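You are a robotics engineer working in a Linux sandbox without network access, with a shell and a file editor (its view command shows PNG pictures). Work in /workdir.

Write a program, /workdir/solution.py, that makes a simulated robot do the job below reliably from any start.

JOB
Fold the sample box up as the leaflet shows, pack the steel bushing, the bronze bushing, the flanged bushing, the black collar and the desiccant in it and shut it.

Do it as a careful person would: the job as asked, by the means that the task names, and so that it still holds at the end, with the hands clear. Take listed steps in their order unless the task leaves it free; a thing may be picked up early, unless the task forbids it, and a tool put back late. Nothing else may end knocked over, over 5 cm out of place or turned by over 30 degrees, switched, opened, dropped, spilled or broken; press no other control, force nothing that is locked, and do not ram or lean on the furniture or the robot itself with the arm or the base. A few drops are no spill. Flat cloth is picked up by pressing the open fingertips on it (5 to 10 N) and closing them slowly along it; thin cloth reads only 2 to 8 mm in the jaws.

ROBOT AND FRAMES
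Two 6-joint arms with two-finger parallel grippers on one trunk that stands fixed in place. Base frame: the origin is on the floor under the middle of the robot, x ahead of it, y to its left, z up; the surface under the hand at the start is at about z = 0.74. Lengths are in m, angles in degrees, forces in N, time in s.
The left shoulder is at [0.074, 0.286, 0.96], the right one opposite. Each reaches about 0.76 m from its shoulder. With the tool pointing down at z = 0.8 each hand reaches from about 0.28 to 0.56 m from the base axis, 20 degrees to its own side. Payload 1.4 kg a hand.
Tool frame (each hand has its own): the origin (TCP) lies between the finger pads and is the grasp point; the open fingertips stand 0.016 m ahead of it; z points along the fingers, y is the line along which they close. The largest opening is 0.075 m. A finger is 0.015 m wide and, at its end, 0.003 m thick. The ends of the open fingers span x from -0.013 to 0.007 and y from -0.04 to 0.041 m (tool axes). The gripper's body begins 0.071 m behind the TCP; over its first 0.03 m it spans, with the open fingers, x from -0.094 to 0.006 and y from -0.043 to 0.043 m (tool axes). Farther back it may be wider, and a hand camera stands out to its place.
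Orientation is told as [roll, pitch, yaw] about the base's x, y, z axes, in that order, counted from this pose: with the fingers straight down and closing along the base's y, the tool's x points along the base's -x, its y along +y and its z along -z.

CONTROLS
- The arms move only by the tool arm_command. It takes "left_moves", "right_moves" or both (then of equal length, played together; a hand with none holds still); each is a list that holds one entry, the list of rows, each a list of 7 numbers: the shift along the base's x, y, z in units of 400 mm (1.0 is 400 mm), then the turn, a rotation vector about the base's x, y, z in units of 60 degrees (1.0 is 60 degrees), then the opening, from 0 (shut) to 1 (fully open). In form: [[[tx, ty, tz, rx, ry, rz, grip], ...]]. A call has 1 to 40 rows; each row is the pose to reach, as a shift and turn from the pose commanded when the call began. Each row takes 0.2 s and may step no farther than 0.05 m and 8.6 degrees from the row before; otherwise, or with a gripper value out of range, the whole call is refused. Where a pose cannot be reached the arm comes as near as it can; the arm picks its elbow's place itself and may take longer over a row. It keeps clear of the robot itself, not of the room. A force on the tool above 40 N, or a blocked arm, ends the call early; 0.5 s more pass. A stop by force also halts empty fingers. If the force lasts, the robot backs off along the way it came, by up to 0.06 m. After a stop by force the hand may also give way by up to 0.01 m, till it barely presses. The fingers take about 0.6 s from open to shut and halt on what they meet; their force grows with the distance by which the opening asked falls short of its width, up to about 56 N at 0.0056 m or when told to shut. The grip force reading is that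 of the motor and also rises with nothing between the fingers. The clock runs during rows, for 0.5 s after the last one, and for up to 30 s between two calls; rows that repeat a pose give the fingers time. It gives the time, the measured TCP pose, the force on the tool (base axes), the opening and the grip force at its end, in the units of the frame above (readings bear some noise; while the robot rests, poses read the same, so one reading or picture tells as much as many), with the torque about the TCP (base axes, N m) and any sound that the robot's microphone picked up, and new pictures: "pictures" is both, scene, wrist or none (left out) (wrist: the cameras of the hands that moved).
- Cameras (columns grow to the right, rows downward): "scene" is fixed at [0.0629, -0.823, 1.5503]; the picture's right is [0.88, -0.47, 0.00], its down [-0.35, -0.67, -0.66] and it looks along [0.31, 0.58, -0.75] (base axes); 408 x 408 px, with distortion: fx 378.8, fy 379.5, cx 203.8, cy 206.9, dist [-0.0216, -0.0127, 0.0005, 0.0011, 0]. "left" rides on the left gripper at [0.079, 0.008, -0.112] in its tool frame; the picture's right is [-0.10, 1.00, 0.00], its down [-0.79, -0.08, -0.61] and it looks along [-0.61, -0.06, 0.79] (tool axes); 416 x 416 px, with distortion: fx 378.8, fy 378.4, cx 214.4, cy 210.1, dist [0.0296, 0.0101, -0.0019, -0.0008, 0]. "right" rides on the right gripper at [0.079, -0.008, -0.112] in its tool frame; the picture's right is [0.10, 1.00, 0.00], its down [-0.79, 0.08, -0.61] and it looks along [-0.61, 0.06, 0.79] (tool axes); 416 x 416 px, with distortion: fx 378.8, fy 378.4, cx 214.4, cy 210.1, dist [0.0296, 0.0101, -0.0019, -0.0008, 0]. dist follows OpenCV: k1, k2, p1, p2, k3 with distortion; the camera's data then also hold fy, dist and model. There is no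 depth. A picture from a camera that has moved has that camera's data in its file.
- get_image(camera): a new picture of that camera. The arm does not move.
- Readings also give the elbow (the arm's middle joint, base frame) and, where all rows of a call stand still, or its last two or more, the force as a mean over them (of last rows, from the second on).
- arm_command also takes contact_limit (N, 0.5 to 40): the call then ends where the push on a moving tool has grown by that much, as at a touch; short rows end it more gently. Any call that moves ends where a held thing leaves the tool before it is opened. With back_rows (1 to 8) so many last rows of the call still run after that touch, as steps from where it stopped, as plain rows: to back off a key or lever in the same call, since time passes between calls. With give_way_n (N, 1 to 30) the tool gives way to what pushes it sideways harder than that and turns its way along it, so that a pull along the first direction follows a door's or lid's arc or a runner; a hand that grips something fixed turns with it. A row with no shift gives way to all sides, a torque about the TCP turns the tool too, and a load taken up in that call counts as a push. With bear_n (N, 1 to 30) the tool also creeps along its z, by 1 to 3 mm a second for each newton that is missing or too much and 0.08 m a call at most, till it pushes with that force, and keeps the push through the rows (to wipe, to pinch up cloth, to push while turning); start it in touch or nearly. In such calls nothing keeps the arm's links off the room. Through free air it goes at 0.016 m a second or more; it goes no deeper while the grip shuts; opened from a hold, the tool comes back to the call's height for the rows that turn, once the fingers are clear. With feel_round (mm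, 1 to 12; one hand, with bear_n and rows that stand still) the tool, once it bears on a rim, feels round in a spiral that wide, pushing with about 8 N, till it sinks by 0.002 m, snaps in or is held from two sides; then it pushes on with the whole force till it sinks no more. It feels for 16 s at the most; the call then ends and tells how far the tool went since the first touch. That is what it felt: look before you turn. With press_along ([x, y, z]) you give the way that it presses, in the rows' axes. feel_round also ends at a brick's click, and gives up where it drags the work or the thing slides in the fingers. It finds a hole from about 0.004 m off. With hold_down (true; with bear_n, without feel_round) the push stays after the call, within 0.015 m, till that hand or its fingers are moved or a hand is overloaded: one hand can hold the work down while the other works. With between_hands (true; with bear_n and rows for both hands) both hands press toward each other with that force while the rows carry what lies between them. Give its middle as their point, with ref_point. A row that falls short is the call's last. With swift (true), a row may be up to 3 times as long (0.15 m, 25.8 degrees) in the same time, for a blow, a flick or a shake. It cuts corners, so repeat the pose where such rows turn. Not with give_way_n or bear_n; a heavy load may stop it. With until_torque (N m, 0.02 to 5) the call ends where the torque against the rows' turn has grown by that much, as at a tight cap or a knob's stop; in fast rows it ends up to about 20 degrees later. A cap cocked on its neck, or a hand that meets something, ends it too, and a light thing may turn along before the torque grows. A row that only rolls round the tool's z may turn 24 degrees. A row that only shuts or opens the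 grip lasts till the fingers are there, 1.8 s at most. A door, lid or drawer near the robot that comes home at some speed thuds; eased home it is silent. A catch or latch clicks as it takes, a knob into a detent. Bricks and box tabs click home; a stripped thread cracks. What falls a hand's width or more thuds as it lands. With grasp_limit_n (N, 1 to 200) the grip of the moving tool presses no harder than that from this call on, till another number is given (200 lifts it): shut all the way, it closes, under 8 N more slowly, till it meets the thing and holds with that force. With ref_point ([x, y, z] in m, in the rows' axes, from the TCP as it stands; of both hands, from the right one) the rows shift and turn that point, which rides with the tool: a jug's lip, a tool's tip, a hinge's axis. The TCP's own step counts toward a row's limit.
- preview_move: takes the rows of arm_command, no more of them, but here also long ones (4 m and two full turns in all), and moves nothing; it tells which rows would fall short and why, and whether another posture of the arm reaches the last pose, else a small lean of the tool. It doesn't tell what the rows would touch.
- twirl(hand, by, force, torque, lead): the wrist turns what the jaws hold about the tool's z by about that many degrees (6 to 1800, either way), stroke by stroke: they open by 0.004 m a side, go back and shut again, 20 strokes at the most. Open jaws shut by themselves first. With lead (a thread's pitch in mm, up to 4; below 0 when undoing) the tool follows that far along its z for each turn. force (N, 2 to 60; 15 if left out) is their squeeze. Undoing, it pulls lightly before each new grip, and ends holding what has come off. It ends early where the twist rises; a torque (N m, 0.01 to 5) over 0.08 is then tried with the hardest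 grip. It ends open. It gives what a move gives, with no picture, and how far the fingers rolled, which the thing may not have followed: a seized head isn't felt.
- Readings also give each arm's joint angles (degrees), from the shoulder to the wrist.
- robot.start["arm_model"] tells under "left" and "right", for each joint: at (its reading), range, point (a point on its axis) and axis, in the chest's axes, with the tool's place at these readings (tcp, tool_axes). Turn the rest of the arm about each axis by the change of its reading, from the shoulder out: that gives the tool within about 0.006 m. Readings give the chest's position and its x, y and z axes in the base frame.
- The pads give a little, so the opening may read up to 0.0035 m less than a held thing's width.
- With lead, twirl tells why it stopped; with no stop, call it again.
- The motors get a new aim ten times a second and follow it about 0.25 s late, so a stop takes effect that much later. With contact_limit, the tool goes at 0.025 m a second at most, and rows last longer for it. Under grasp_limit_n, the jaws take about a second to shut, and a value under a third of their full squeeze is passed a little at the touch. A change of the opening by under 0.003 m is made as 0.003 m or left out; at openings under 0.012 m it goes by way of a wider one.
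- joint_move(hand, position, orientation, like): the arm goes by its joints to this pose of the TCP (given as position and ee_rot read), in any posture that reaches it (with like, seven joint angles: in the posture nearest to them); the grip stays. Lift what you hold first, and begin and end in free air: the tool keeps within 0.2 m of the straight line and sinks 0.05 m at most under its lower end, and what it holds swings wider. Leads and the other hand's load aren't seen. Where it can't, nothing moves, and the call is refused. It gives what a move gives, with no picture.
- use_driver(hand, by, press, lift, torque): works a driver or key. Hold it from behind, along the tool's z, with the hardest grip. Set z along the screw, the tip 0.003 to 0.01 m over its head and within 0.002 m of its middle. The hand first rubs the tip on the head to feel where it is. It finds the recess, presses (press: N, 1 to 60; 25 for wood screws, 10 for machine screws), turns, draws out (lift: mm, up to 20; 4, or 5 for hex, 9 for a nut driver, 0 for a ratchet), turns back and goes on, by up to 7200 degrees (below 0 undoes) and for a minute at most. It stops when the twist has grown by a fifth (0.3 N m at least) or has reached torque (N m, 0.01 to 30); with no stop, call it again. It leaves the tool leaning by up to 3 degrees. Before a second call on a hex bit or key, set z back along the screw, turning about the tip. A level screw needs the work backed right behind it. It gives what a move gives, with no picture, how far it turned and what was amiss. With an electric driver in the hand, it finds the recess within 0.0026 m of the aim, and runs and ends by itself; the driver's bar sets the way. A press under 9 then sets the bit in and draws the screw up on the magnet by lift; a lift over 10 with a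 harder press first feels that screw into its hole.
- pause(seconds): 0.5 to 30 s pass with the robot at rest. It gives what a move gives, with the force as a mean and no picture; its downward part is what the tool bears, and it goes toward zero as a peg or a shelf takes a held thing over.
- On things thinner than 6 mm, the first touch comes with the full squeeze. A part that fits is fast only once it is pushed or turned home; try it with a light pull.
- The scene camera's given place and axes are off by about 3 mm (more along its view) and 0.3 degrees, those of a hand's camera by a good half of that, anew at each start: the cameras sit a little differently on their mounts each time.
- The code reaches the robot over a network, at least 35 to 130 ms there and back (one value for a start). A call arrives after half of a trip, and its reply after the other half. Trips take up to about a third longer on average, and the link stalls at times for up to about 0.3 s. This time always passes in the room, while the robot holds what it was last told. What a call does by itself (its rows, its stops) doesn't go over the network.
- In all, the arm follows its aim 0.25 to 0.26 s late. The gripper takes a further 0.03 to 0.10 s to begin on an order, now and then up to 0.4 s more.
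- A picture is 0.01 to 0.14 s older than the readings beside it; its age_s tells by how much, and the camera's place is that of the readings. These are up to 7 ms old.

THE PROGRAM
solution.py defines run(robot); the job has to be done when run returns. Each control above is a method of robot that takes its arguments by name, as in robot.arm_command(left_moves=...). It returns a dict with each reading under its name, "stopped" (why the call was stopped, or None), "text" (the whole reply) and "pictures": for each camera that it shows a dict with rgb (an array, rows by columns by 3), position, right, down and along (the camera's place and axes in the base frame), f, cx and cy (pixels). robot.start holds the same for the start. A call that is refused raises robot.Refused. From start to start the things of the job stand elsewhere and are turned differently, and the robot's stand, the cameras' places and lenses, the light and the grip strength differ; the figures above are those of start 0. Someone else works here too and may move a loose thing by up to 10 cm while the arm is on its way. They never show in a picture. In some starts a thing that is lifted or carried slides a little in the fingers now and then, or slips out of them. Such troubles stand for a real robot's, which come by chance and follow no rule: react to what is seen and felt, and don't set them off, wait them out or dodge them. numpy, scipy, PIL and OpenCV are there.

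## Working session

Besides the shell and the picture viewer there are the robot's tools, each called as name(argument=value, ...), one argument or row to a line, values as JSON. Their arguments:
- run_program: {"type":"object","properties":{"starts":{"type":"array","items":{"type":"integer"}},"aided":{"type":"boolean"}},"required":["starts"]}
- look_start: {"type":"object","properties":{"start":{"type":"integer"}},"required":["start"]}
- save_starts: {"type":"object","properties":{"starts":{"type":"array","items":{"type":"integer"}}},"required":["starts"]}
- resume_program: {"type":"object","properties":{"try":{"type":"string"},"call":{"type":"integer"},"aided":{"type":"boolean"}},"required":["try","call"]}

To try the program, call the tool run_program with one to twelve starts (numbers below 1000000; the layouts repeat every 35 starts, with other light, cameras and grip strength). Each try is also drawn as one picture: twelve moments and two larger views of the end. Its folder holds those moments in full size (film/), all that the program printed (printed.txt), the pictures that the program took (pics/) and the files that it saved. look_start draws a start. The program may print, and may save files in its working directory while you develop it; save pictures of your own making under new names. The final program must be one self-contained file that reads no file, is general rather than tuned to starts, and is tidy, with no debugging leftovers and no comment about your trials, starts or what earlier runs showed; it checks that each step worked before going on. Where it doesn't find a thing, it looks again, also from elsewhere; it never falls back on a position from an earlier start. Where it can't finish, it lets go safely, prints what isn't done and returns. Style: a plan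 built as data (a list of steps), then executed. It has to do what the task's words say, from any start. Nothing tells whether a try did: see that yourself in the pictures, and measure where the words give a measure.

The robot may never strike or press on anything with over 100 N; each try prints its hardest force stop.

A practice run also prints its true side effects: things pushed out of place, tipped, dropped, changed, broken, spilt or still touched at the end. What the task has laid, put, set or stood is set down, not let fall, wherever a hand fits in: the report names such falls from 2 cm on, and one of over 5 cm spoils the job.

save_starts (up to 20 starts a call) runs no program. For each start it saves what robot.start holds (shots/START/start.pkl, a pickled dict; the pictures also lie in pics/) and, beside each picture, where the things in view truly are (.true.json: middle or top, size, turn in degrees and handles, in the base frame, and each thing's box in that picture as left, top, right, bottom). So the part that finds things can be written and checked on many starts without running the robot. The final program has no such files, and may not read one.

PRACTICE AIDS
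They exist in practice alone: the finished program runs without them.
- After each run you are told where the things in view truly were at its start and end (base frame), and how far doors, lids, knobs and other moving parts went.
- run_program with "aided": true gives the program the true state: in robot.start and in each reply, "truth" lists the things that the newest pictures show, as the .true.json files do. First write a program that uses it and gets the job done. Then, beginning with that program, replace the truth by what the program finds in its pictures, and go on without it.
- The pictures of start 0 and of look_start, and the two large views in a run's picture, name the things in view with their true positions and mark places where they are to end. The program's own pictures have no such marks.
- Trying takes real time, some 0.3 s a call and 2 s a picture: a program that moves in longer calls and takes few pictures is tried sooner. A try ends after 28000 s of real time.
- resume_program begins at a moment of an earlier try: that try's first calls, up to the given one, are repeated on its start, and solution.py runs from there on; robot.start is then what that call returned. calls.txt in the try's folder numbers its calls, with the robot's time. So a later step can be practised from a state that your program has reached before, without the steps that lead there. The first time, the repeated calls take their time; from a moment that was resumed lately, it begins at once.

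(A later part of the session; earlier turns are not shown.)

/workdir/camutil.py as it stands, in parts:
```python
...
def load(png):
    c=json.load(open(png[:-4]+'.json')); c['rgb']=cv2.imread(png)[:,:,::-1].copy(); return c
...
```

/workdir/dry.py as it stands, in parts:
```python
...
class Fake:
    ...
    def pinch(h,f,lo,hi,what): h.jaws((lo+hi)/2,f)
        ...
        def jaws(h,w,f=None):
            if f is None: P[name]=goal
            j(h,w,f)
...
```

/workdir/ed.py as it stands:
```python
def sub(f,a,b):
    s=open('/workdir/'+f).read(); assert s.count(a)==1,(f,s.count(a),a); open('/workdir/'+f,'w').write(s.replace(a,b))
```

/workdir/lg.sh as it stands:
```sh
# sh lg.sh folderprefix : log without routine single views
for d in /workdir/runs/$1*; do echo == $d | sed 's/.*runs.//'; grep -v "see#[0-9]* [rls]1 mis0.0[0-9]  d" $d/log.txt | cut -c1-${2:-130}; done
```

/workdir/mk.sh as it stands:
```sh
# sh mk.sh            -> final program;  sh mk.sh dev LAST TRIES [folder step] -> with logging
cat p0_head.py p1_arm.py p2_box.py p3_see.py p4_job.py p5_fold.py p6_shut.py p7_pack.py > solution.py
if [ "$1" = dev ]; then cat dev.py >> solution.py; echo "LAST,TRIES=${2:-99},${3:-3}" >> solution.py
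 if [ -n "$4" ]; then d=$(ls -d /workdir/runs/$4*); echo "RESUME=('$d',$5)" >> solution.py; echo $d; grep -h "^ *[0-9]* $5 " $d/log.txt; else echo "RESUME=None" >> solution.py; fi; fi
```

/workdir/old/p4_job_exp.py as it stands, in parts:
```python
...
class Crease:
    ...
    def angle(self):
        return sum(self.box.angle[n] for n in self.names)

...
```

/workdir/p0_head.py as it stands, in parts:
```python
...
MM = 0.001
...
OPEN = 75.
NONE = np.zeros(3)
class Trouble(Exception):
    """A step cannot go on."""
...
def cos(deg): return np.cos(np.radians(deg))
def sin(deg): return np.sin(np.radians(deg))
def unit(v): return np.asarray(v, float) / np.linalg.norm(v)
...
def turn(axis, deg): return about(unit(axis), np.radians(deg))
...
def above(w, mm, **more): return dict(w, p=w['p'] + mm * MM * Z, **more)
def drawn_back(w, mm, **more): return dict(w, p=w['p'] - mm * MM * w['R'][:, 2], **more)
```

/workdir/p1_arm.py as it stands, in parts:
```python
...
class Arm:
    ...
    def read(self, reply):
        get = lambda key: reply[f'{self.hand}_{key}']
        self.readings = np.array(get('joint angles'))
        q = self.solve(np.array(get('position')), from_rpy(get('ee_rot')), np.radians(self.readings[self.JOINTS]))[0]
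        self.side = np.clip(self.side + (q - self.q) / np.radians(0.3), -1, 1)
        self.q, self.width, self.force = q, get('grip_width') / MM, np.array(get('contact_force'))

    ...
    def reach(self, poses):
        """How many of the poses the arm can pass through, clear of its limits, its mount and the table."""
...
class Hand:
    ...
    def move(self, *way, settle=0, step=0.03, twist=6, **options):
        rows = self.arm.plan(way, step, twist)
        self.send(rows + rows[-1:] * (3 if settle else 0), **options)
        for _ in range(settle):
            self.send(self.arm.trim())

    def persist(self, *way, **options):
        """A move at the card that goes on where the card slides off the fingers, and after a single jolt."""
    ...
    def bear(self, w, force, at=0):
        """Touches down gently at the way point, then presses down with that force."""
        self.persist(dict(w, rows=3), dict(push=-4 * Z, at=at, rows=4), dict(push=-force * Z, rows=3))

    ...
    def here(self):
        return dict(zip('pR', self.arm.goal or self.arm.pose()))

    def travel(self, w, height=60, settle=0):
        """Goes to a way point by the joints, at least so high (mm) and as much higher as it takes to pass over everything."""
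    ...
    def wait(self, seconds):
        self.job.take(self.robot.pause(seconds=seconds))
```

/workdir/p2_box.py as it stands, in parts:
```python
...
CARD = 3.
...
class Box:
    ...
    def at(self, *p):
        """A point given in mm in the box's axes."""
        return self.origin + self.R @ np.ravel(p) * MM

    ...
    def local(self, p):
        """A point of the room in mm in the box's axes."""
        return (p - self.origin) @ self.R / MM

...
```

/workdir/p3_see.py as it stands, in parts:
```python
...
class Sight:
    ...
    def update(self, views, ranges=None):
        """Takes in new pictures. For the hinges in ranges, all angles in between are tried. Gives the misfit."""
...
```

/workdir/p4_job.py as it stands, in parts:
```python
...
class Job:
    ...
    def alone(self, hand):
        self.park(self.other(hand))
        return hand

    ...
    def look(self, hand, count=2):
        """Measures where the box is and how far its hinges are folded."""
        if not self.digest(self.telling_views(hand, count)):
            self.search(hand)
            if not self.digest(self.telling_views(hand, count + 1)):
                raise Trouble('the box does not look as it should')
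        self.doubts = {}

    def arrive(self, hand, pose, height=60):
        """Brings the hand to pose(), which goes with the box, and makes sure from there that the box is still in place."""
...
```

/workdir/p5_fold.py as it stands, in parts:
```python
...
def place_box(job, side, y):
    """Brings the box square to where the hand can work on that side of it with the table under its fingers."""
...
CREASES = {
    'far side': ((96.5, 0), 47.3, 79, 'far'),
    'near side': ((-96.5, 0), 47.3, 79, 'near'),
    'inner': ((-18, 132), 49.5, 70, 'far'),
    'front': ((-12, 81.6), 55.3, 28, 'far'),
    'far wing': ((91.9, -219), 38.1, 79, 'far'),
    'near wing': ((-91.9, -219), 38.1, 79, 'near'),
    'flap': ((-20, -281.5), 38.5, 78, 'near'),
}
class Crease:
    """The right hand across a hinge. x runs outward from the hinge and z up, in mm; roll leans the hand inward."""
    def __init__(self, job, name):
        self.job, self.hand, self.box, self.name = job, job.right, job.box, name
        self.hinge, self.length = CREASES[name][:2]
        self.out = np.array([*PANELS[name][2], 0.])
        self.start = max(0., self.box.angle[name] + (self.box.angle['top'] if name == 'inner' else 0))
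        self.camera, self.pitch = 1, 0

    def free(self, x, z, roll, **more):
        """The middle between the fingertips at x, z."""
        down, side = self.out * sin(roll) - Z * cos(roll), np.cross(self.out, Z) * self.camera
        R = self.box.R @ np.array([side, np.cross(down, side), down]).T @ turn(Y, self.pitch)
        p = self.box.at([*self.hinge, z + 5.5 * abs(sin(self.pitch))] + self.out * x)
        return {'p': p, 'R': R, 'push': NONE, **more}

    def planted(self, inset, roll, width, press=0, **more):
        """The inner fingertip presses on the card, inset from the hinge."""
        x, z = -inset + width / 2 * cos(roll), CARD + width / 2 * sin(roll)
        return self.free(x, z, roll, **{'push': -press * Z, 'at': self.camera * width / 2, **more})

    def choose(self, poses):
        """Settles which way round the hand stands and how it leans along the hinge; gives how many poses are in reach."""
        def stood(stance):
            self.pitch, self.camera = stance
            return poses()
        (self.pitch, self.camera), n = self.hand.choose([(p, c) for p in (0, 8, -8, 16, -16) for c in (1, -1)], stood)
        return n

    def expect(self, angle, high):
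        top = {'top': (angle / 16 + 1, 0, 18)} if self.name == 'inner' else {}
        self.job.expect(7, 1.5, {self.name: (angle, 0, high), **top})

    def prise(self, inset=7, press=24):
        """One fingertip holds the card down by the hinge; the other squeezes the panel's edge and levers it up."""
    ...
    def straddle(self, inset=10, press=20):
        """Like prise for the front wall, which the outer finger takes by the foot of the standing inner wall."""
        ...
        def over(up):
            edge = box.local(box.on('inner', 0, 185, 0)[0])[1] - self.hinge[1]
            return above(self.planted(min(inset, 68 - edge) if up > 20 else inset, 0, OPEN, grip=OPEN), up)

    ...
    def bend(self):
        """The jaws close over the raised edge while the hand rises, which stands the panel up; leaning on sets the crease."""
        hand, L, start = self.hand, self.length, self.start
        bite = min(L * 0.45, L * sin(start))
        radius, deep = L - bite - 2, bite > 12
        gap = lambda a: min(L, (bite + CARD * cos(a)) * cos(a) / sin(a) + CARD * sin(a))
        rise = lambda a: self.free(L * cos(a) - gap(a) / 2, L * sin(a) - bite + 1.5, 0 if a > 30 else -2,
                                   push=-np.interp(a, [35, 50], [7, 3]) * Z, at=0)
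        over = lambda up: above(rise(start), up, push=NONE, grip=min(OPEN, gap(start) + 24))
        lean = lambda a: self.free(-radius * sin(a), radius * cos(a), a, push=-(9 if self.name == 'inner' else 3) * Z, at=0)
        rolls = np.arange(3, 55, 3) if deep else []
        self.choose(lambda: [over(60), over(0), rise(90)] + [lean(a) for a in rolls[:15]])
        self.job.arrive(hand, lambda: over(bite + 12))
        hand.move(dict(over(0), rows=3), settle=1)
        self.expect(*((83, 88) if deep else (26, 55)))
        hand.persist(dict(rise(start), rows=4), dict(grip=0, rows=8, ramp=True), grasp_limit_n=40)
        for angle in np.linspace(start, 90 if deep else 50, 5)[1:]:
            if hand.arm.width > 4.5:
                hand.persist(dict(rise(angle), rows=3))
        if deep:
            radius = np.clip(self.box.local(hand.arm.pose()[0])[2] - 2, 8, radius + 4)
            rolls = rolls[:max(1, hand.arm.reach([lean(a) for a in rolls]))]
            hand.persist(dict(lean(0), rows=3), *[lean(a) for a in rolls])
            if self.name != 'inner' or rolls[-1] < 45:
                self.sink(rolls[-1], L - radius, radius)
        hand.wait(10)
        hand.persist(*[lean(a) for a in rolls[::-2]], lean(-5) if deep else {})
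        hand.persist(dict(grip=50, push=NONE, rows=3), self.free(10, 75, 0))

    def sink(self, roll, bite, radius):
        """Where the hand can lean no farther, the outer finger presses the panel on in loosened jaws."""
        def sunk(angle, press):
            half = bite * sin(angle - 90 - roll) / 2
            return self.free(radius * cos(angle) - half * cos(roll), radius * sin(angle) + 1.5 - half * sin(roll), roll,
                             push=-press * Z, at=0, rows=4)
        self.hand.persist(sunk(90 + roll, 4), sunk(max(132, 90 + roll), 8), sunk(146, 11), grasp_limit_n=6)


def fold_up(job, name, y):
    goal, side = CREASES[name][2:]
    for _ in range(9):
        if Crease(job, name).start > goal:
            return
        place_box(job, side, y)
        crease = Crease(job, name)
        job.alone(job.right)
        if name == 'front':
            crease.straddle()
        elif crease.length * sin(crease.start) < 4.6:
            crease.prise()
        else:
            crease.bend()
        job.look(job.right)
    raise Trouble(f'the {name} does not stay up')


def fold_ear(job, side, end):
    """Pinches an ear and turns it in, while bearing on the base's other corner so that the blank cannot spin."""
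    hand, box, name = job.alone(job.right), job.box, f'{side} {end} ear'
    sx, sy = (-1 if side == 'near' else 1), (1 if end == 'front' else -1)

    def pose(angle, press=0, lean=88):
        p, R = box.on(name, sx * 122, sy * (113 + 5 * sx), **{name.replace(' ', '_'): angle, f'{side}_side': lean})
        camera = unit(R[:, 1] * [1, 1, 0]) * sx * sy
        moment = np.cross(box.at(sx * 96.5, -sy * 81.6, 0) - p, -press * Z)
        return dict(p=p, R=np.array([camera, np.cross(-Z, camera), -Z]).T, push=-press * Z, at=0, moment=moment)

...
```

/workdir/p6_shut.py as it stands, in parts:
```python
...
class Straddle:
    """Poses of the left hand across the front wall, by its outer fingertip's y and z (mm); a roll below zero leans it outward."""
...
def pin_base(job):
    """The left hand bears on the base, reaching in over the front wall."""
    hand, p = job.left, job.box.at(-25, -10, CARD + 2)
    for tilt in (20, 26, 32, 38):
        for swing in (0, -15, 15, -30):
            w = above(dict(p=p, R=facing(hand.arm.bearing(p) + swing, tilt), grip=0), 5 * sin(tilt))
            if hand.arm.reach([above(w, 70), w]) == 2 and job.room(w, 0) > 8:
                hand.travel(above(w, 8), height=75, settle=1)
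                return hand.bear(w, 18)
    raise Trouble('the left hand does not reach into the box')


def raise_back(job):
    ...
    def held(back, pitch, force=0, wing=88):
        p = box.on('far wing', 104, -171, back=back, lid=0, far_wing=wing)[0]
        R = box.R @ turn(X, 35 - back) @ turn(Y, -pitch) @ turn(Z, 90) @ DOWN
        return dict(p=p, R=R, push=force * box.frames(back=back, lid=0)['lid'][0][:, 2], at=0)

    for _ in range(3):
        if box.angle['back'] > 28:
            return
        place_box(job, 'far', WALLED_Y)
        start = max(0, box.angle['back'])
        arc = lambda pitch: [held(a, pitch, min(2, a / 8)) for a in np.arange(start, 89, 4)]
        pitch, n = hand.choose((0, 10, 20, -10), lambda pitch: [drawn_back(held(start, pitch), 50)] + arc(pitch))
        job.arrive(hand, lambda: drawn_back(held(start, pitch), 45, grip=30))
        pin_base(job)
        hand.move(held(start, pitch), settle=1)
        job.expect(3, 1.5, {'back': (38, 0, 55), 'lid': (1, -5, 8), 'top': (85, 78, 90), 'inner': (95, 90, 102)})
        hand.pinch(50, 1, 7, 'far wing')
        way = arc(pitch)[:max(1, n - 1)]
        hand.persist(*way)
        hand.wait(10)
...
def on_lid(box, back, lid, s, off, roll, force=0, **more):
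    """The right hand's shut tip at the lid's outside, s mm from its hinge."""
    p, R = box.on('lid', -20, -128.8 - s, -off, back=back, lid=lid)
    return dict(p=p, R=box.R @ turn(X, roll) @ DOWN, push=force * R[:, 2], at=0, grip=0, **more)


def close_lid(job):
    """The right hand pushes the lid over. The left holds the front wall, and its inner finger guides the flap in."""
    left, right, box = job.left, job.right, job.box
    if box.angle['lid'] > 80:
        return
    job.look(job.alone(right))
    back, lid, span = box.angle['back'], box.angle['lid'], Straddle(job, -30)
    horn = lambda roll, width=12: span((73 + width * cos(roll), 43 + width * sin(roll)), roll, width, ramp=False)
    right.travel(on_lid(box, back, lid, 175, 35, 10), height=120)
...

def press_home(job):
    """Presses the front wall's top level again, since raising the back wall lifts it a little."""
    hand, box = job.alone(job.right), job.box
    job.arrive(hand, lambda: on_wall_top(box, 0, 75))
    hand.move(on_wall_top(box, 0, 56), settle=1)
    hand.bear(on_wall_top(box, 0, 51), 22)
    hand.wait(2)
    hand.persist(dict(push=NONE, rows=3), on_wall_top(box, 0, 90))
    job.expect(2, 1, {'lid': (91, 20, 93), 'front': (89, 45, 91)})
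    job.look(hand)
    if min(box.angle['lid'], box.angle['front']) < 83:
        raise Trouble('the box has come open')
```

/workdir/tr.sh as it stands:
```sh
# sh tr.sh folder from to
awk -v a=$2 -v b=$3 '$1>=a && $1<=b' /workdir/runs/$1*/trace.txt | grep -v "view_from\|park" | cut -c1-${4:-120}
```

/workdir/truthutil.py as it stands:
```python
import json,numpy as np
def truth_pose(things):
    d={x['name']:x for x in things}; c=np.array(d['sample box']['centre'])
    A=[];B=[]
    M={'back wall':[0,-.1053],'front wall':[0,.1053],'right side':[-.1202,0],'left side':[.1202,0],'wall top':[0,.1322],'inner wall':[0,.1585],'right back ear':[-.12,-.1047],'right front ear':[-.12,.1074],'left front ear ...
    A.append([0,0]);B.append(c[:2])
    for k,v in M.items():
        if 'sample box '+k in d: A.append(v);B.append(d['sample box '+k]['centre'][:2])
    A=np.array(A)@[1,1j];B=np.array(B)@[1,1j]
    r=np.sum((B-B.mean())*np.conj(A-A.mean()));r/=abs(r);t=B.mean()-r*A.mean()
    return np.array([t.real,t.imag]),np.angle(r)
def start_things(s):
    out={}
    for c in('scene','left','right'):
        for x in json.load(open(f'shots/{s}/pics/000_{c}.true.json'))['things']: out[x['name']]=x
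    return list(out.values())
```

```bash
cd /workdir; sh lg.sh 086_start8 | head -120 | cut -c1-150
```

```text
086_start8
   1 0 find the blank call 1 
  10 1 calibrate the right hand call 9 
  58   see#0 r8 mis0.01  d7,-7,0.1
  60 2 find the table's edge call 27 
  72 3 square the blank call 35 edge 0.316
 101   see#3 r2 mis0.01  d7,-6,0.2
 102 4 calibrate the left hand call 50 
 144   see#4 l8 mis0.02  d8,-12,-0.7
 145 5 find the parts call 68 
 149   parts#5 l1 steel:- bronz:14,-5 flang:- black:- desic:12,-4
 153   parts#6 l2 steel:- bronz:11,-6 flang:- black:6,-2 desic:10,-4
 156   parts#7 l3 steel:9,-10 bronz:11,-6 flang:8,-13 black:6,-2 desic:10,-4
 160   parts#8 l4 steel:9,-10 bronz:11,-6 flang:8,-13 black:6,-2 desic:10,-4
 168   parts#9 l1 black:14,-13
 172   parts#10 l1 black:12,-11
 188   parts#11 l1 black:11,-9
 189 6 fold up the far side call 95 
 230   see#13 r2 mis0.00  d5,-11,-0.5 at 376,-283,-1 fs=6~1/7
 288   see#15 r2 mis0.00  d6,-9,-0.4 at 378,-278,-3 fs=4~1/6
 326   see#17 r2 mis0.00  d8,-8,-0.4 at 375,-278,-2 fs=8~1/8
 388   see#19 r2 mis0.00  d7,-7,-0.4 at 363,-279,-2 fs=24~2/25
 425   see#22 r2 mis0.01  d7,-11,-0.6
 468   see#24 r2 mis0.01  d8,-9,-0.7 at 389,-280,0 fs=86~1/85
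 469 7 fold up the near side call 193 
 497   see#26 r2 mis0.01  d8,-9,-0.6 at 436,-282,0 fs=86~1/85
 546   see#28 r2 mis0.01  d8,-10,-1.0 at 438,-282,0 ns=14~2/15
 613   see#30 r2 mis0.00  d9,-9,-0.8 at 450,-281,0 ns=46~2/47
 641   see#32 r2 mis0.01  d8,-8,-0.6 at 436,-283,0 fs=86~1/85
 641   reach (16, 1) 16 18
 688   see#34 r2 mis0.01  d9,-11,-1.0 at 432,-279,0 ns=79~1/80
 688   reach (0, 1) 16 18
 741   see#36 r2 mis0.01  d9,-11,-0.9 at 427,-278,0 ns=79~1/80
 741   reach (0, 1) 16 18
 795   see#38 r2 mis0.01  d9,-10,-1.0 at 424,-278,0 ns=79~1/80
 795   reach (0, 1) 16 18
 848   see#40 r2 mis0.01  d9,-10,-0.9 at 420,-277,0 ns=79~1/80
 848   reach (0, 1) 16 18
 901   see#42 r2 mis0.01  d9,-11,-1.0 at 418,-276,0 ns=79~1/80
 929   see#44 r2 mis0.01  d8,-10,-0.8 at 436,-281,0 fs=86~1/85
 929   reach (16, 1) 16 18
 975   see#46 r2 mis0.01  d9,-10,-1.0 at 432,-280,0 ns=79~1/80
 977 8 fold in the near back ear call 382 
1026   see#48 r2 mis0.01  d8,-12,-0.7 at 431,-280,1 ns=81~1/80 nbe=85~6/82
1027 9 fold in the near front ear call 398 
1071   see#50 r2 mis0.01  d7,-8,-0.9 at 430,-282,0 ns=81~1/80 nfe=87~4/83
1073 10 fold in the far back ear call 414 
1091   see#52 r2 mis0.01  d9,-9,-1.0 at 384,-282,1 nfe=87~3/82 fs=87~1/85
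1132   see#54 r2 mis0.01  d5,-10,-0.1 at 387,-281,0 nfe=87~3/82 fs=83~2/85 fbe=83~2/83
1134 11 fold in the far front ear call 444 
1175   see#56 r2 mis0.01  d7,-7,-1.1 at 386,-283,2 nfe=86~2/82 fs=85~1/85 ffe=84~3/81
1176 12 crease the inner wall call 460 
1229   see#58 r2 mis0.02  d9,-7,-0.9 at 389,-285,3 top=-0~4/3 in=14~4/9 nfe=85~2/82
1287   see#60 r2 mis0.02  d8,-7,-0.8 at 389,-298,2 top=3~4/5 in=32~4/28 nfe=85~2/82
1341   see#62 r2 mis0.02  d8,-8,-0.7 at 387,-305,2 top=9~4/23 in=67~4/53 nfe=85~2/82 ffe=80~1/77
1343 13 raise the front wall call 515 
1373   see#64 r2 mis0.01  d9,-9,-0.6 at 382,-278,0 nfe=85~2/82 fs=86~1/85 ffe=80~1/77
1427   see#66 r2 mis0.02  d9,-7,-0.6 at 382,-279,0 fr=11~1/8 top=9~3/29 in=72~3/53
1480   see#68 r2 mis0.02  d9,-8,-0.5 at 382,-287,0 fr=37~1/36 top=10~3/29 in=74~3/53 fs=85~1/80
1481 14 roll in and lock the inner wall call 564 
1519   see#70 r2 mis0.02  d8,-9,-0.7 at 381,-221,0 fr=34~1/35 top=10~3/29 in=74~3/53 fs=85~1/85
1561   see#73 r2 mis0.02  d9,-8,-0.5 at 379,-221,0 fr=32~1/32 in=73~2/53 ns=81~1/80 fs=86~1/85
1598   cut ['lock_front', 'roll_in', 'persist'] stopped in row 13 (left hand): the held thing left the tool; the commanded pose is
1650   heard click, click
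1688   see#75 r3 mis0.02  d9,-7,-0.4 at 379,-220,0 fr=89~1/89 top=87~3/91 in=92~3/88 ns=90~1/90 nfe=89~1/90 fs=89~1/90 ffe=89~1/90
1689 15 fold up the near wing call 661 
1719   see#77 r2 mis0.01  d10,-9,-0.5 at 436,-222,0 top=87~3/91 in=92~3/88 fs=90~1/90
1770   see#79 r2 mis0.01  d8,-11,-0.8 at 436,-222,0 nw=15~1/17
1815   see#81 r2 mis0.02  d8,-12,-1.0 at 438,-222,1 nw=47~1/49
1815   reach (16, -1) 17 18
1862   see#83 r2 mis0.01  d6,-11,-0.5 at 434,-225,1 top=84~2/90 in=92~3/89 nw=83~1/80?
1864 16 fold up the flap call 728 
1917   see#85 r2 mis0.02  d7,-11,-0.7 at 434,-224,0 top=84~2/90 in=92~3/89 fl=12~2/15?
1964   see#87 r2 mis0.02  d7,-11,-0.9 at 435,-218,1 top=84~2/90 in=92~3/89 fl=42~1/49?
2016   see#89 r2 mis0.01  d7,-13,-0.6 at 436,-215,1 fl=70~1/69
2066   see#91 r2 mis0.01  d7,-12,-0.6 at 434,-219,1 top=84~2/90 in=92~3/89 fl=86~1/85?
2068 17 fold up the far wing call 798 
2091   see#93 r2 mis0.01  d8,-9,-0.5 at 382,-219,0 top=84~2/90 in=92~3/89 fs=90~1/90
2135   see#95 r2 mis0.01  d9,-9,-1.0 at 381,-219,0 fw=5~1/6
2185   see#97 r2 mis0.01  d10,-8,-1.4 at 372,-217,0 fw=13~1/15
2241   see#99 r2 mis0.01  d9,-9,-1.0 at 371,-217,0 top=84~2/90 in=93~3/89 fw=44~3/49?
2288   see#101 r2 mis0.01  d8,-11,-0.5 at 374,-218,-1 top=84~2/90 in=93~3/89 fw=67~2/67?
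2343   see#103 r2 mis0.01  d9,-11,-0.7 at 383,-221,-1 fw=87~1/86
2345 18 raise the back wall call 900 
2405   see#105 r2 mis0.02  d9,-11,-0.3 at 383,-222,-3 top=85~3/88? in=95~3/91? bk=39~1/40 lid=1~1/-1
2406 19 pack the steel bushing call 922 
2414   parts#106 r1 steel:-
2426   parts#107 r3 steel:- bronz:- flang:- black:- desic:-
2434   parts#108 l1 steel:- bronz:12,-4 flang:- black:11,-8 desic:10,-4
2437   parts#109 l2 steel:1,-4 bronz:11,-6 flang:- black:11,-8 desic:9,-5
2441   parts#110 l3 steel:1,-4 bronz:11,-6 flang:7,-13 black:11,-8 desic:9,-5
2445   parts#111 l4 steel:1,-4 bronz:11,-6 flang:7,-13 black:11,-8 desic:9,-5
2453   parts#112 l1 steel:10,-10
2466   parts#113 r1 steel:-
2478   parts#114 r3 steel:- bronz:- flang:- black:- desic:-
2486   parts#115 l1 steel:- bronz:11,-4 flang:- black:11,-8 desic:10,-2
2489   parts#116 l2 steel:0,-5 bronz:10,-7 flang:- black:11,-8 desic:9,-6
2492   parts#117 l3 steel:9,-8 bronz:10,-7 flang:7,-10 black:11,-8 desic:9,-6
2497   parts#118 l4 steel:9,-8 bronz:10,-7 flang:7,-10 black:11,-8 desic:9,-6
2509   parts#119 r1 steel:-
2521   parts#120 r3 steel:- bronz:- flang:- black:- desic:-
2529   parts#121 l1 steel:- bronz:- flang:- black:14,-8 desic:12,-3
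2532   parts#122 l2 steel:1,-6 bronz:11,-7 flang:- black:14,-8 desic:8,-6
2535   parts#123 l3 steel:8,-10 bronz:11,-7 flang:6,-13 black:14,-8 desic:8,-6
2540   parts#124 l4 steel:8,-10 bronz:11,-7 flang:6,-13 black:14,-8 desic:8,-6
2552   parts#125 r1 steel:-
2564   parts#126 r3 steel:- bronz:- flang:- black:- desic:-
2571   parts#127 l1 steel:- bronz:- flang:- black:15,-8 desic:13,-4
2575   parts#128 l2 steel:- bronz:11,-6 flang:- black:15,-8 desic:10,-5
2578   parts#129 l3 steel:7,-8 bronz:11,-6 flang:7,-13 black:15,-8 desic:10,-5
2582   parts#130 l4 steel:7,-8 bronz:11,-6 flang:7,-13 black:15,-8 desic:10,-5
2595   parts#131 r1 steel:-
2607   parts#132 r3 steel:- bronz:- flang:- black:- desic:-
2615   parts#133 l1 steel:- bronz:12,-4 flang:- black:12,-8 desic:10,-4
2618   parts#134 l2 steel:3,-3 bronz:11,-6 flang:- black:12,-8 desic:10,-4
2621   parts#135 l3 steel:8,-9 bronz:11,-6 flang:7,-13 black:12,-8 desic:10,-4
2626   parts#136 l4 steel:8,-9 bronz:11,-6 flang:7,-13 black:12,-8 desic:10,-4
2638   parts#137 r1 steel:11,-12
2656   parts#138 r1 steel:-
2669   parts#139 r3 steel:- bronz:- flang:- black:- desic:-
```

```bash
cd /workdir; cat > sv.py <<'E'
# python3 sv.py folderprefix out idx... : montage of the views of SEEN entries
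import sys,pickle,glob,cv2,numpy as np
d=glob.glob('/workdir/runs/'+sys.argv[1]+'*')[0]; S=pickle.load(open(d+'/seen.pkl','rb'))
ims=[]
for k in sys.argv[3:]:
    for name,pic,_ in S[int(k)]['views']:
        im=cv2.imdecode(pic['rgb'],1)[...,::-1].copy(); im=cv2.resize(im,(416,416)); cv2.putText(im,k+name[0],(5,20),0,0.7,(0,0,255),2); ims.append(im)
c=min(4,len(ims))
while len(ims)%c: ims.append(0*ims[0])
cv2.imwrite(sys.argv[2],np.vstack([np.hstack(ims[i:i+c]) for i in range(0,len(ims),c)]))
E
python3 sv.py 086_start8 v/a.png 106 112 113 137 138 144 148 149; sh tr.sh 086_start8 1083 1100 110
```

```text
1085 2750 l carry:1487/travel:284 [282 287  65] w71.7 g0 [ 1 -1  2] |384 -223 -3.4 0| fr=89 top=88 in=91 bk=40
1086 2751 l carry:1487/travel:284 [275 292  47] w71.7 g0 [1 0 1] |384 -223 -3.4 0| fr=89 top=88 in=91 bk=40 fl
1088 2754 l carry:1487/travel:284 [269 306  38] w71.7 g0 [ 6 -3 -2] |384 -223 -3.4 0| fr=89 top=88 in=91 bk=40
1089 2756 l carry:1487/travel:284 [263 307  34] w71.7 g0 [ 3 -2 -3] |384 -223 -3.4 0| fr=89 top=88 in=91 bk=40
1091 2758 l pack:1561/carry:1496 [268 300  17] w71.7 g0 [-2  1  2] |384 -223 -3.4 0| fr=89 top=88 in=91 bk=40 
1092 2759 l pack:1561/carry:1496 [269 300  19] w71.7 g0 [ 0  0 -1] |384 -223 -3.4 0| fr=89 top=88 in=91 bk=40 
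1093 2761 l pinch:308/jaws:303 [271 300  20] w0.0 g40 [ 2  0 -1] |384 -223 -3.4 0| fr=89 top=88 in=91 bk=40 fl
1094 2762 l carry:1504/jaws:303 [270 300  18] w56.3 g0 [ 0  1 -1] |384 -223 -3.4 0| fr=89 top=88 in=91 bk=40 f
1095 2764 l pack:1561/carry:1505 [272 300  70] w56.3 g0 [-1  1 -1] |384 -223 -3.4 0| fr=89 top=88 in=91 bk=40 
```

View /workdir/v/a.png

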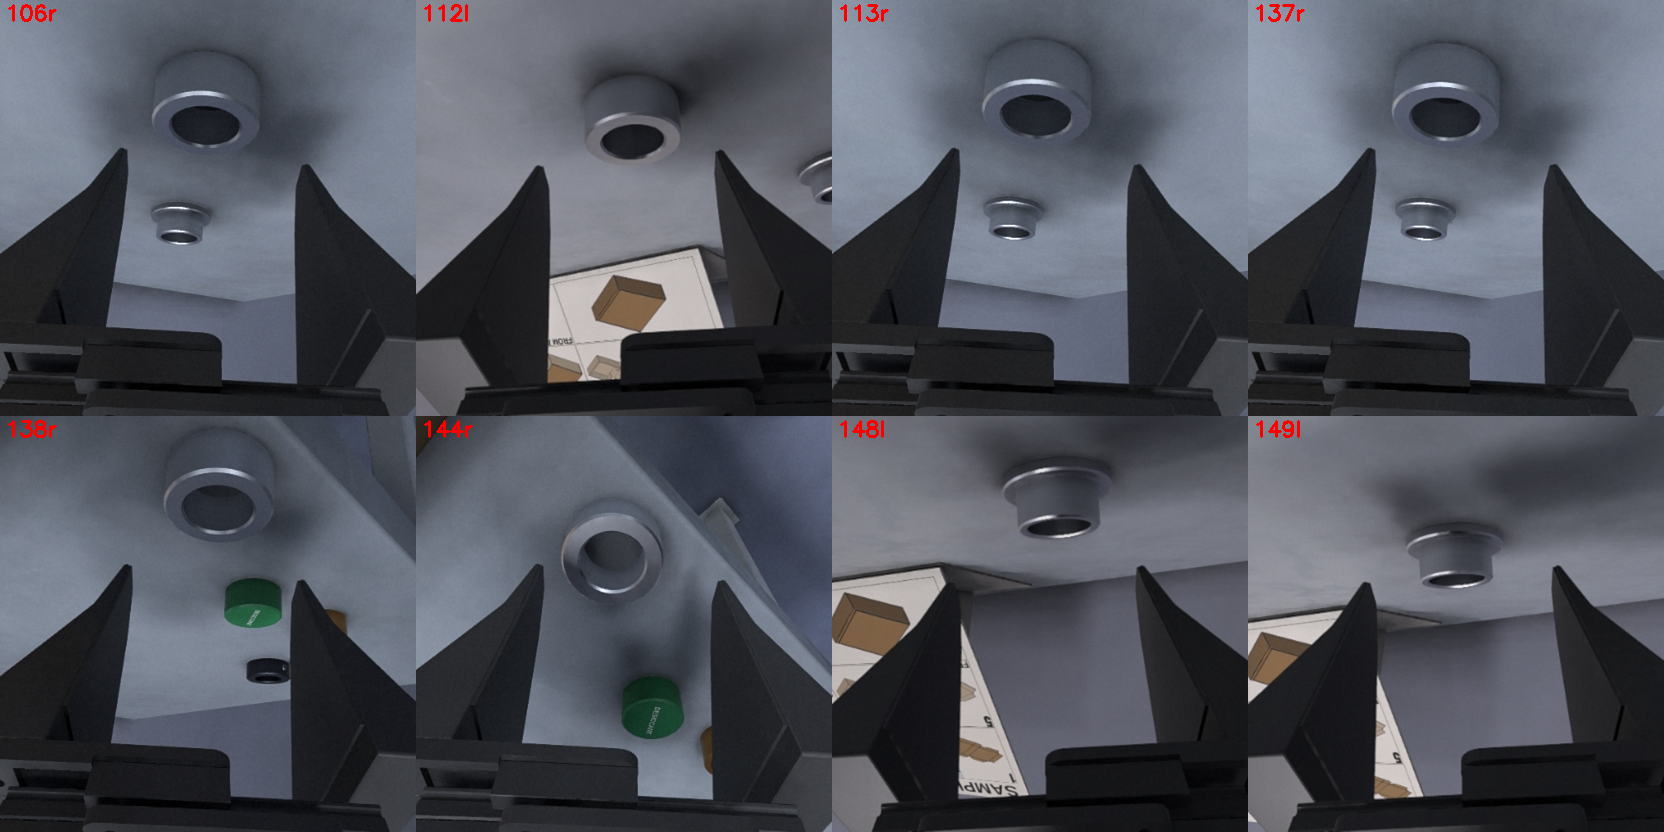

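```bash
cd /workdir; for s in 18 22 8; do grep -n "15 fold up the near wing\|16 fold up the flap\|edge " runs/086_start$s/log.txt; done; awk '$1>=700 && $1<=728' runs/086_start8/trace.txt | grep "bend\|sink" | sed 's/|.*nw=/ nw=/' | cut -c1-120
```

```text
4:  74 2 find the table's edge call 31 
5:  86 3 square the blank call 39 edge 0.258
78:1317 15 fold up the near wing call 516 
85:1458 16 fold up the flap call 568 
4:  64 2 find the table's edge call 27 
5:  75 3 square the blank call 35 edge 0.298
76:1277 15 fold up the near wing call 498 
85:1462 16 fold up the flap call 565 
4:  60 2 find the table's edge call 27 
5:  72 3 square the blank call 35 edge 0.316
100:1689 15 fold up the near wing call 661 
110:1864 16 fold up the flap call 728 
700 1784 r bend:1172 [-115 -208   19] w63.2 g0 [-1  1  5]  nw=17 fs=90 ffe=90 fbe=82
701 1785 r bend:1172 [-111 -209   19] w63.2 g0 [0 0 2]  nw=17 fs=90 ffe=90 fbe=82
702 1790 r bend:1174 [-113 -211   25] w20.6 g29 [-4 -1 18]  nw=35 fs=90 ffe=90 fbe=82
703 1791 r bend:1177 [-110 -211   34] w11.4 g26 [ 2 -2 11]  nw=52 fs=90 ffe=90 fbe=82
704 1792 r bend:1177 [ -96 -210   41] w2.6 g30 [-4  1 11]  nw=84 fs=90 ffe=90 fbe=82
706 1804 r bend:1185 [ -96 -211   41] w2.4 g28 [ 0  1 10]  nw=84 fs=90 ffe=90 fbe=82
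707 1806 r bend:1186 [-100 -213   90] w50.3 g0 [ 0 -1 -1]  nw=49 fs=90 ffe=90 fbe=82
715 1821 r bend:1171/arrive:918 [-118 -206   54] w43.5 g0 [-3  0  1]  nw=49 fs=90 ffe=90 fbe=82
716 1823 r bend:1172 [-117 -206   24] w43.5 g0 [0 0 3]  nw=49 fs=90 ffe=90 fbe=82
717 1824 r bend:1172 [-116 -206   26] w43.5 g0 [ 0  0 -2]  nw=49 fs=90 ffe=90 fbe=82
718 1828 r bend:1174 [-111 -205   26] w2.4 g33 [ 0 -1  4]  nw=88 fs=90 ffe=90 fbe=82
719 1832 r bend:1181 [ -86 -206   25] w2.4 g33 [-6 -1  4]  nw=132 fs=90 ffe=90 fbe=82
720 1836 r bend:1183/sink:1194 [ -82 -204   22] w2.7 g8 [-6 -1 12]  nw=134 fs=90 ffe=90 fbe=82
722 1849 r bend:1185 [-107 -206   25] w2.7 g8 [2 2 4]  nw=86 fs=90 ffe=90 fbe=82
723 1851 r bend:1186 [-102 -207   89] w50.2 g0 [-1 -1 -2]  nw=80 fs=90 ffe=90 fbe=82
```

```bash
cd /workdir; cat t20.py; for s in 18 22; do echo $s; grep  "bend\|sink" runs/086_start$s/trace.txt | grep "sink" | sed 's/|\([^|]*\)|/\1/' | cut -c1-200; done
```

```text
import pickle,sys,glob,numpy as np
np.set_printoptions(precision=2,suppress=True,linewidth=200)
J=pickle.load(open(glob.glob(f'runs/{sys.argv[1]}*/joint.pkl')[0],'rb')); h=sys.argv[4] if len(sys.argv)>4 else 'right'
D=np.degrees; last=None
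for n,st,d in J:
    a=d[h]
    if int(sys.argv[2])<=n<=int(sys.argv[3]) and last is not None and (a['aim']!=last['aim']).any():
        print(n,'dq',D(a['q']-last['q']).round(1),'lead',D(a['aim']-a['q']),'err',D(a['q']-a['wanted']),'tip',(a['tip']-a['goal']).round() if a['goal'] is not None else '')
    last=a
18
191 465 r bend:1183/sink:1194 [71 10 26] w2.7 g7 [ 0  0 13] 396 -293 1.3 0 fs=141 ffe=-9 fbe=-10
246 618 r bend:1183/sink:1194 [-59   0  30] w2.7 g8 [-4 -1 13] 401 -287 1.5 0 ns=137 nfe=-2 nbe=-2 fs=84
560 1435 r bend:1183/sink:1194 [ -66 -214   20] w2.7 g8 [-5  0 13] 388 -228 2.1 0 fr=89 top=88 in=91 ns=89 nfe=90 nbe=81 nw=137 fs=89 ffe=90 fbe=82
615 1597 r bend:1183/sink:1194 [  -9 -252   23] w16.8 g9 [ 1 -1 15] 385 -203 2.1 0 fr=89 top=88 in=91 fl=116 ns=89 nfe=90 nbe=81 nw=81 fs=89 ffe=90 fbe=82
631 1648 r bend:1183/sink:1194 [ -13 -251   20] w2.7 g9 [ 1 -1 11] 384 -218 1.8 0 fr=89 top=88 in=91 fl=144 ns=89 nfe=90 nbe=81 nw=81 fs=89 ffe=90 fbe=82
749 1943 r bend:1183/sink:1194 [  64 -212   26] w2.7 g9 [ 1  0 10] 384 -225 -0.3 0 fr=89 top=88 in=91 fl=85 ns=89 nfe=90 nbe=80 nw=81 fs=89 ffe=90 fbe=82 fw=143
22
151 360 r bend:1183/sink:1194 [76  7 22] w3.2 g9 [ 0  0 14] 403 -291 2.1 0 fs=142 ffe=-12 fbe=-13
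234 576 r bend:1183/sink:1194 [-66   4  22] w2.9 g8 [-5 -1 12] 427 -289 1.8 0 ns=135 fs=85 ffe=-4 fbe=-5
557 1432 r bend:1183/sink:1194 [ -68 -208   16] w2.9 g8 [-4  0 11] 436 -241 1.2 0 fr=89 top=88 in=91 ns=89 nfe=90 nbe=81 nw=136 fs=89 ffe=90 fbe=81
609 1592 r bend:1183/sink:1194 [ -14 -252   15] w16.2 g8 [ 1  0 14] 425 -211 4.5 0 fr=89 top=88 in=91 fl=115 ns=89 nfe=90 nbe=80 nw=81 fs=89 ffe=90 fbe=80
625 1640 r bend:1183/sink:1194 [ -19 -254   13] w2.9 g9 [ 2  1 10] 434 -230 2.7 0 fr=89 top=88 in=91 fl=145 ns=89 nfe=90 nbe=80 nw=81 fs=89 ffe=90 fbe=80
706 1853 r bend:1183/sink:1194 [  71 -218   21] w2.9 g8 [ 0  0 13] 385 -225 -0.6 0 fr=89 top=88 in=92 fl=86 ns=89 nfe=90 nbe=80 nw=81 fs=89 ffe=90 fbe=80 fw=143
```

```bash
cd /workdir; for s in 18 22 8; do echo $s; grep -B1 "sink" runs/086_start$s/trace.txt | grep -v "^--" | awk '{o=$1" "$4; for(i=5;i<=NF;i++){ if($i ~ /^w[0-9]/) o=o" "$i; if ($i ~ /^(fs|ns|nw|fw|fl)=1[0-9][0-9]/) o=o" "$i}; print o}' | paste - - ; done
```

```text
18
190 bend:1181 w2.3 fs=140	191 bend:1183/sink:1194 w2.7 fs=141
245 bend:1181 w2.3 ns=133	246 bend:1183/sink:1194 w2.7 ns=137
559 bend:1181 w2.3 nw=135	560 bend:1183/sink:1194 w2.7 nw=137
614 bend:1181 w9.7 fl=123	615 bend:1183/sink:1194 w16.8 fl=116
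630 bend:1181 w2.3 fl=144	631 bend:1183/sink:1194 w2.7 fl=144
748 bend:1181 w2.3 fw=141	749 bend:1183/sink:1194 w2.7 fw=143
22
150 bend:1181 w2.9 fs=142	151 bend:1183/sink:1194 w3.2 fs=142
233 bend:1181 w2.2 ns=132	234 bend:1183/sink:1194 w2.9 ns=135
556 bend:1181 w2.2 nw=135	557 bend:1183/sink:1194 w2.9 nw=136
608 bend:1181 w6.1 fl=124	609 bend:1183/sink:1194 w16.2 fl=115
624 bend:1181 w2.2 fl=144	625 bend:1183/sink:1194 w2.9 fl=145
705 bend:1181 w2.2 fw=141	706 bend:1183/sink:1194 w2.9 fw=143
8
184 bend:1181 w2.6 fs=140	185 bend:1183/sink:1194 w3.1 fs=141
268 bend:1181 w2.4 ns=129	269 bend:1183/sink:1194 w2.9 ns=134
286 bend:1181 w2.4 ns=130	287 bend:1183/sink:1194 w3.1 ns=133
304 bend:1181 w2.4 ns=129	305 bend:1183/sink:1194 w3.1 ns=133
322 bend:1181 w2.4 ns=130	323 bend:1183/sink:1194 w2.9 ns=134
340 bend:1181 w2.4 ns=130	341 bend:1183/sink:1194 w2.9 ns=133
372 bend:1181 w2.4 ns=130	373 bend:1183/sink:1194 w2.9 ns=134
719 bend:1181 w2.4 nw=132	720 bend:1183/sink:1194 w2.7 nw=134
773 bend:1181 w9.9 fl=122	774 bend:1183/sink:1194 w15.5 fl=118
789 bend:1181 w2.4 fl=144	790 bend:1183/sink:1194 w2.7 fl=145
874 bend:1181 w9.9 fw=124	875 bend:1183/sink:1194 w15.6 fw=117
891 bend:1181 w2.4 fw=144	892 bend:1183/sink:1194 w2.7 fw=144
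```

```bash
cd /workdir; cp p5_fold.py old/p5_fold_086.py; python3 - <<'E'
from ed import sub
f='p5_fold.py'
s=open(f).read()
a=s.index("        if deep:\n            radius = np.clip"); b=s.index("def fold_ear")
s=s[:a]+'''        if deep:
            radius = np.clip(self.box.local(hand.arm.pose()[0])[2] - 2, 8, radius + 4)
            rolls = rolls[:max(1, hand.arm.reach([lean(a) for a in rolls]))]
            hand.persist(dict(lean(0), rows=3), *[lean(a) for a in rolls])
        self.set = deep and rolls[-1] > 52 and hand.arm.width < 4.5
        hand.wait(10)
        hand.persist(*[lean(a) for a in rolls[::-2]], lean(-5) if deep else {})
        hand.persist(dict(grip=50, push=NONE, rows=3), self.free(10, 75, 0))

    def sweep(self, inset=39, press=20):
        """One fingertip stands on the card well inside the hinge; the other sweeps the panel over as far as it folds."""
        hand, widths = self.hand, np.arange(OPEN - 4, 25, -4)
        stood = lambda width, press: self.planted(inset, np.interp(width, [30, 60], [31, 20]), width, press, grip=width)
        self.choose(lambda: [above(stood(OPEN, 0), 60), stood(OPEN, 0), stood(widths[-1], 0)])
        self.job.arrive(hand, lambda: above(stood(OPEN, 0), 45))
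        hand.move(above(stood(OPEN, 0), 10), settle=1)
        self.expect(84, 88)
        hand.bear(above(stood(OPEN, 0), 3), press, self.camera * OPEN / 2)
        hand.persist(*[dict(stood(width, press), rows=2) for width in widths], dict(grip=0, rows=6), grasp_limit_n=10)
        self.set = hand.arm.width < 33
        hand.wait(10)
        hand.persist(*[stood(width, press) for width in widths[-2::-1]], stood(OPEN, press), dict(push=NONE, rows=2),
                     above(stood(OPEN, 0), 60))


def fold_up(job, name, y):
    goal, side, firm = *CREASES[name][2:], name in ('inner', 'front')
    for _ in range(12):
        if firm and Crease(job, name).start > goal:
            return
        place_box(job, side, y)
        crease = Crease(job, name)
        job.alone(job.right)
        if name == 'front':
            crease.straddle()
        elif crease.length * sin(crease.start) < 4.6:
            crease.prise()
        elif name == 'inner' or crease.start < 64:
            crease.bend()
        else:
            crease.sweep()
        firm = firm or crease.set
        job.look(job.right)
    raise Trouble(f'the {name} does not stay up')


'''+s[b:]
s=s.replace("self.camera, self.pitch = 1, 0\n","self.camera, self.pitch, self.set = 1, 0, False\n")
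s=s.replace("47.3, 79,","47.3, 81,").replace("38.1, 79,","38.1, 81,").replace("38.5, 78,","38.5, 80,")
open(f,'w').write(s)

f='p6_shut.py'
s=open(f).read()
a=s.index("def close_lid"); b=s.index("def press_home")
s=s[:a]+'''def push_lid(job, stages):
    """Pushes the lid on through (back wall's angle, lid's angle, the hand's roll, force); gives whether it follows."""
    hand, box = job.right, job.box
    for back, lid, roll, force in stages:
        w = on_lid(box, back, lid, 105, 2, roll, force, rows=5, rough=True)
        hand.persist(w)
        if (w['p'] - hand.arm.pose()[0]) @ unit(w['push']) > 14 * MM:
            return False
    return True


def close_lid(job):
    """The right hand pushes the lid over. The left holds the front wall, and its inner finger guides the flap in."""
    left, right, box = job.left, job.right, job.box
    if box.angle['lid'] > 80:
        return
    job.look(job.alone(right))
    back, lid, span = box.angle['back'], box.angle['lid'], Straddle(job, -30)
    horn = lambda roll, width=12: span((73 + width * cos(roll), 43 + width * sin(roll)), roll, width, ramp=False)
    right.travel(on_lid(box, back, lid, 175, 35, 10), height=120)
    right.move(on_lid(box, back, lid, 150, 35, 22, rough=True), on_lid(box, back, lid, 120, 22, 30, rough=True))
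    left.travel(above(span((92, 35), -32, 32), 35), height=85, settle=1)
    left.move(span((92, 35), -32, 32), settle=1)
    left.persist(dict(horn(-32), rows=4), settle=1)
    left.pinch(6, 7, 22, 'front wall')
    job.expect(6, 3, {'back': (47, 30, 91), 'lid': (25, 0, 92)})
    right.persist(*[on_lid(box, max(b, back), max(a, lid), 110, 2, 34, force, rows=4, rough=True) for b, a, force in
                    ((50, 4, 0.5), (65, 8, 1), (80, 10, 1.5), (88, 20, 2), (89, 35, 2)) if b + a > back + lid + 5])
    seated = push_lid(job, [(89, 44, 32, 2), (89, 53, 30, 2), (89, 62, 28, 2)])
    if seated:
        left.persist(dict(horn(-17), grip=0, rows=6))
        seated = push_lid(job, [(89, angle, 25, 2.5) for angle in (68, 76, 84)])
    if seated:
        job.expect(0, 0, {'back': (90, 88, 91), 'lid': (91, 85, 93), 'flap': (89, 86, 92)})
    else:
        right.persist(on_lid(box, 85, 25, 110, 10, 34, rows=10, rough=True), on_lid(box, 45, 15, 120, 25, 30, rows=8, rough=True))
    left.jaws(20)
    left.persist(drawn_back(left.here(), 45), span((135, 90), -35, 20))
    if seated:
        right.persist(on_lid(box, 90, 90, 105, 2, 15, 3, rows=4), on_lid(box, 90, 90, 105, 2, 15, 7, rows=4))
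        right.wait(8)
        right.persist(dict(push=NONE, rows=3), on_lid(box, 85, 80, 105, 50, 15, rows=8))
    job.doubts.update(back=(30, 91), lid=(0, 93))
    job.look(job.alone(right), 3)
    if box.angle['lid'] < 85:
        raise Trouble('the lid does not stay shut')


'''+s[b:]
s=s.replace("R = box.R @ turn(X, 35 - back)","R = box.R @ turn(X, 42 - back)").replace("np.arange(start, 89, 4)]\n        pitch","np.arange(start, 85, 4)]\n        pitch").replace("job.box.at(-25, -10, CARD + 2)","job.box.at(-40, 0, CARD + 2)")
open(f,'w').write(s)
E
sh mk.sh dev 99 1 086_start18 15; python3 dry.py 0 18 22 8 2>&1 | tail -8
```

```text
/workdir/runs/086_start18
1317 15 fold up the near wing call 516 
22 raise the back wall TROUBLE the right arm does not reach [ 0.482 -0.431  0.787]
22 done t1128 n434 p60 cpu8
   carry black collar left 0 [0.52 0.12] True
   reach (0, 1) 16 18
   reach 0 0 23
   !! the right arm does not reach [ 0.482 -0.431  0.787] <module>:58/raise_back:127/arrive:133/travel:231/move:177/plan:116 [ -16.   24.  112.   22.   85. -105.]
8 raise the back wall TROUBLE the right arm does not reach [ 0.482 -0.431  0.787]
8 done t1153 n448 p62 cpu8
```

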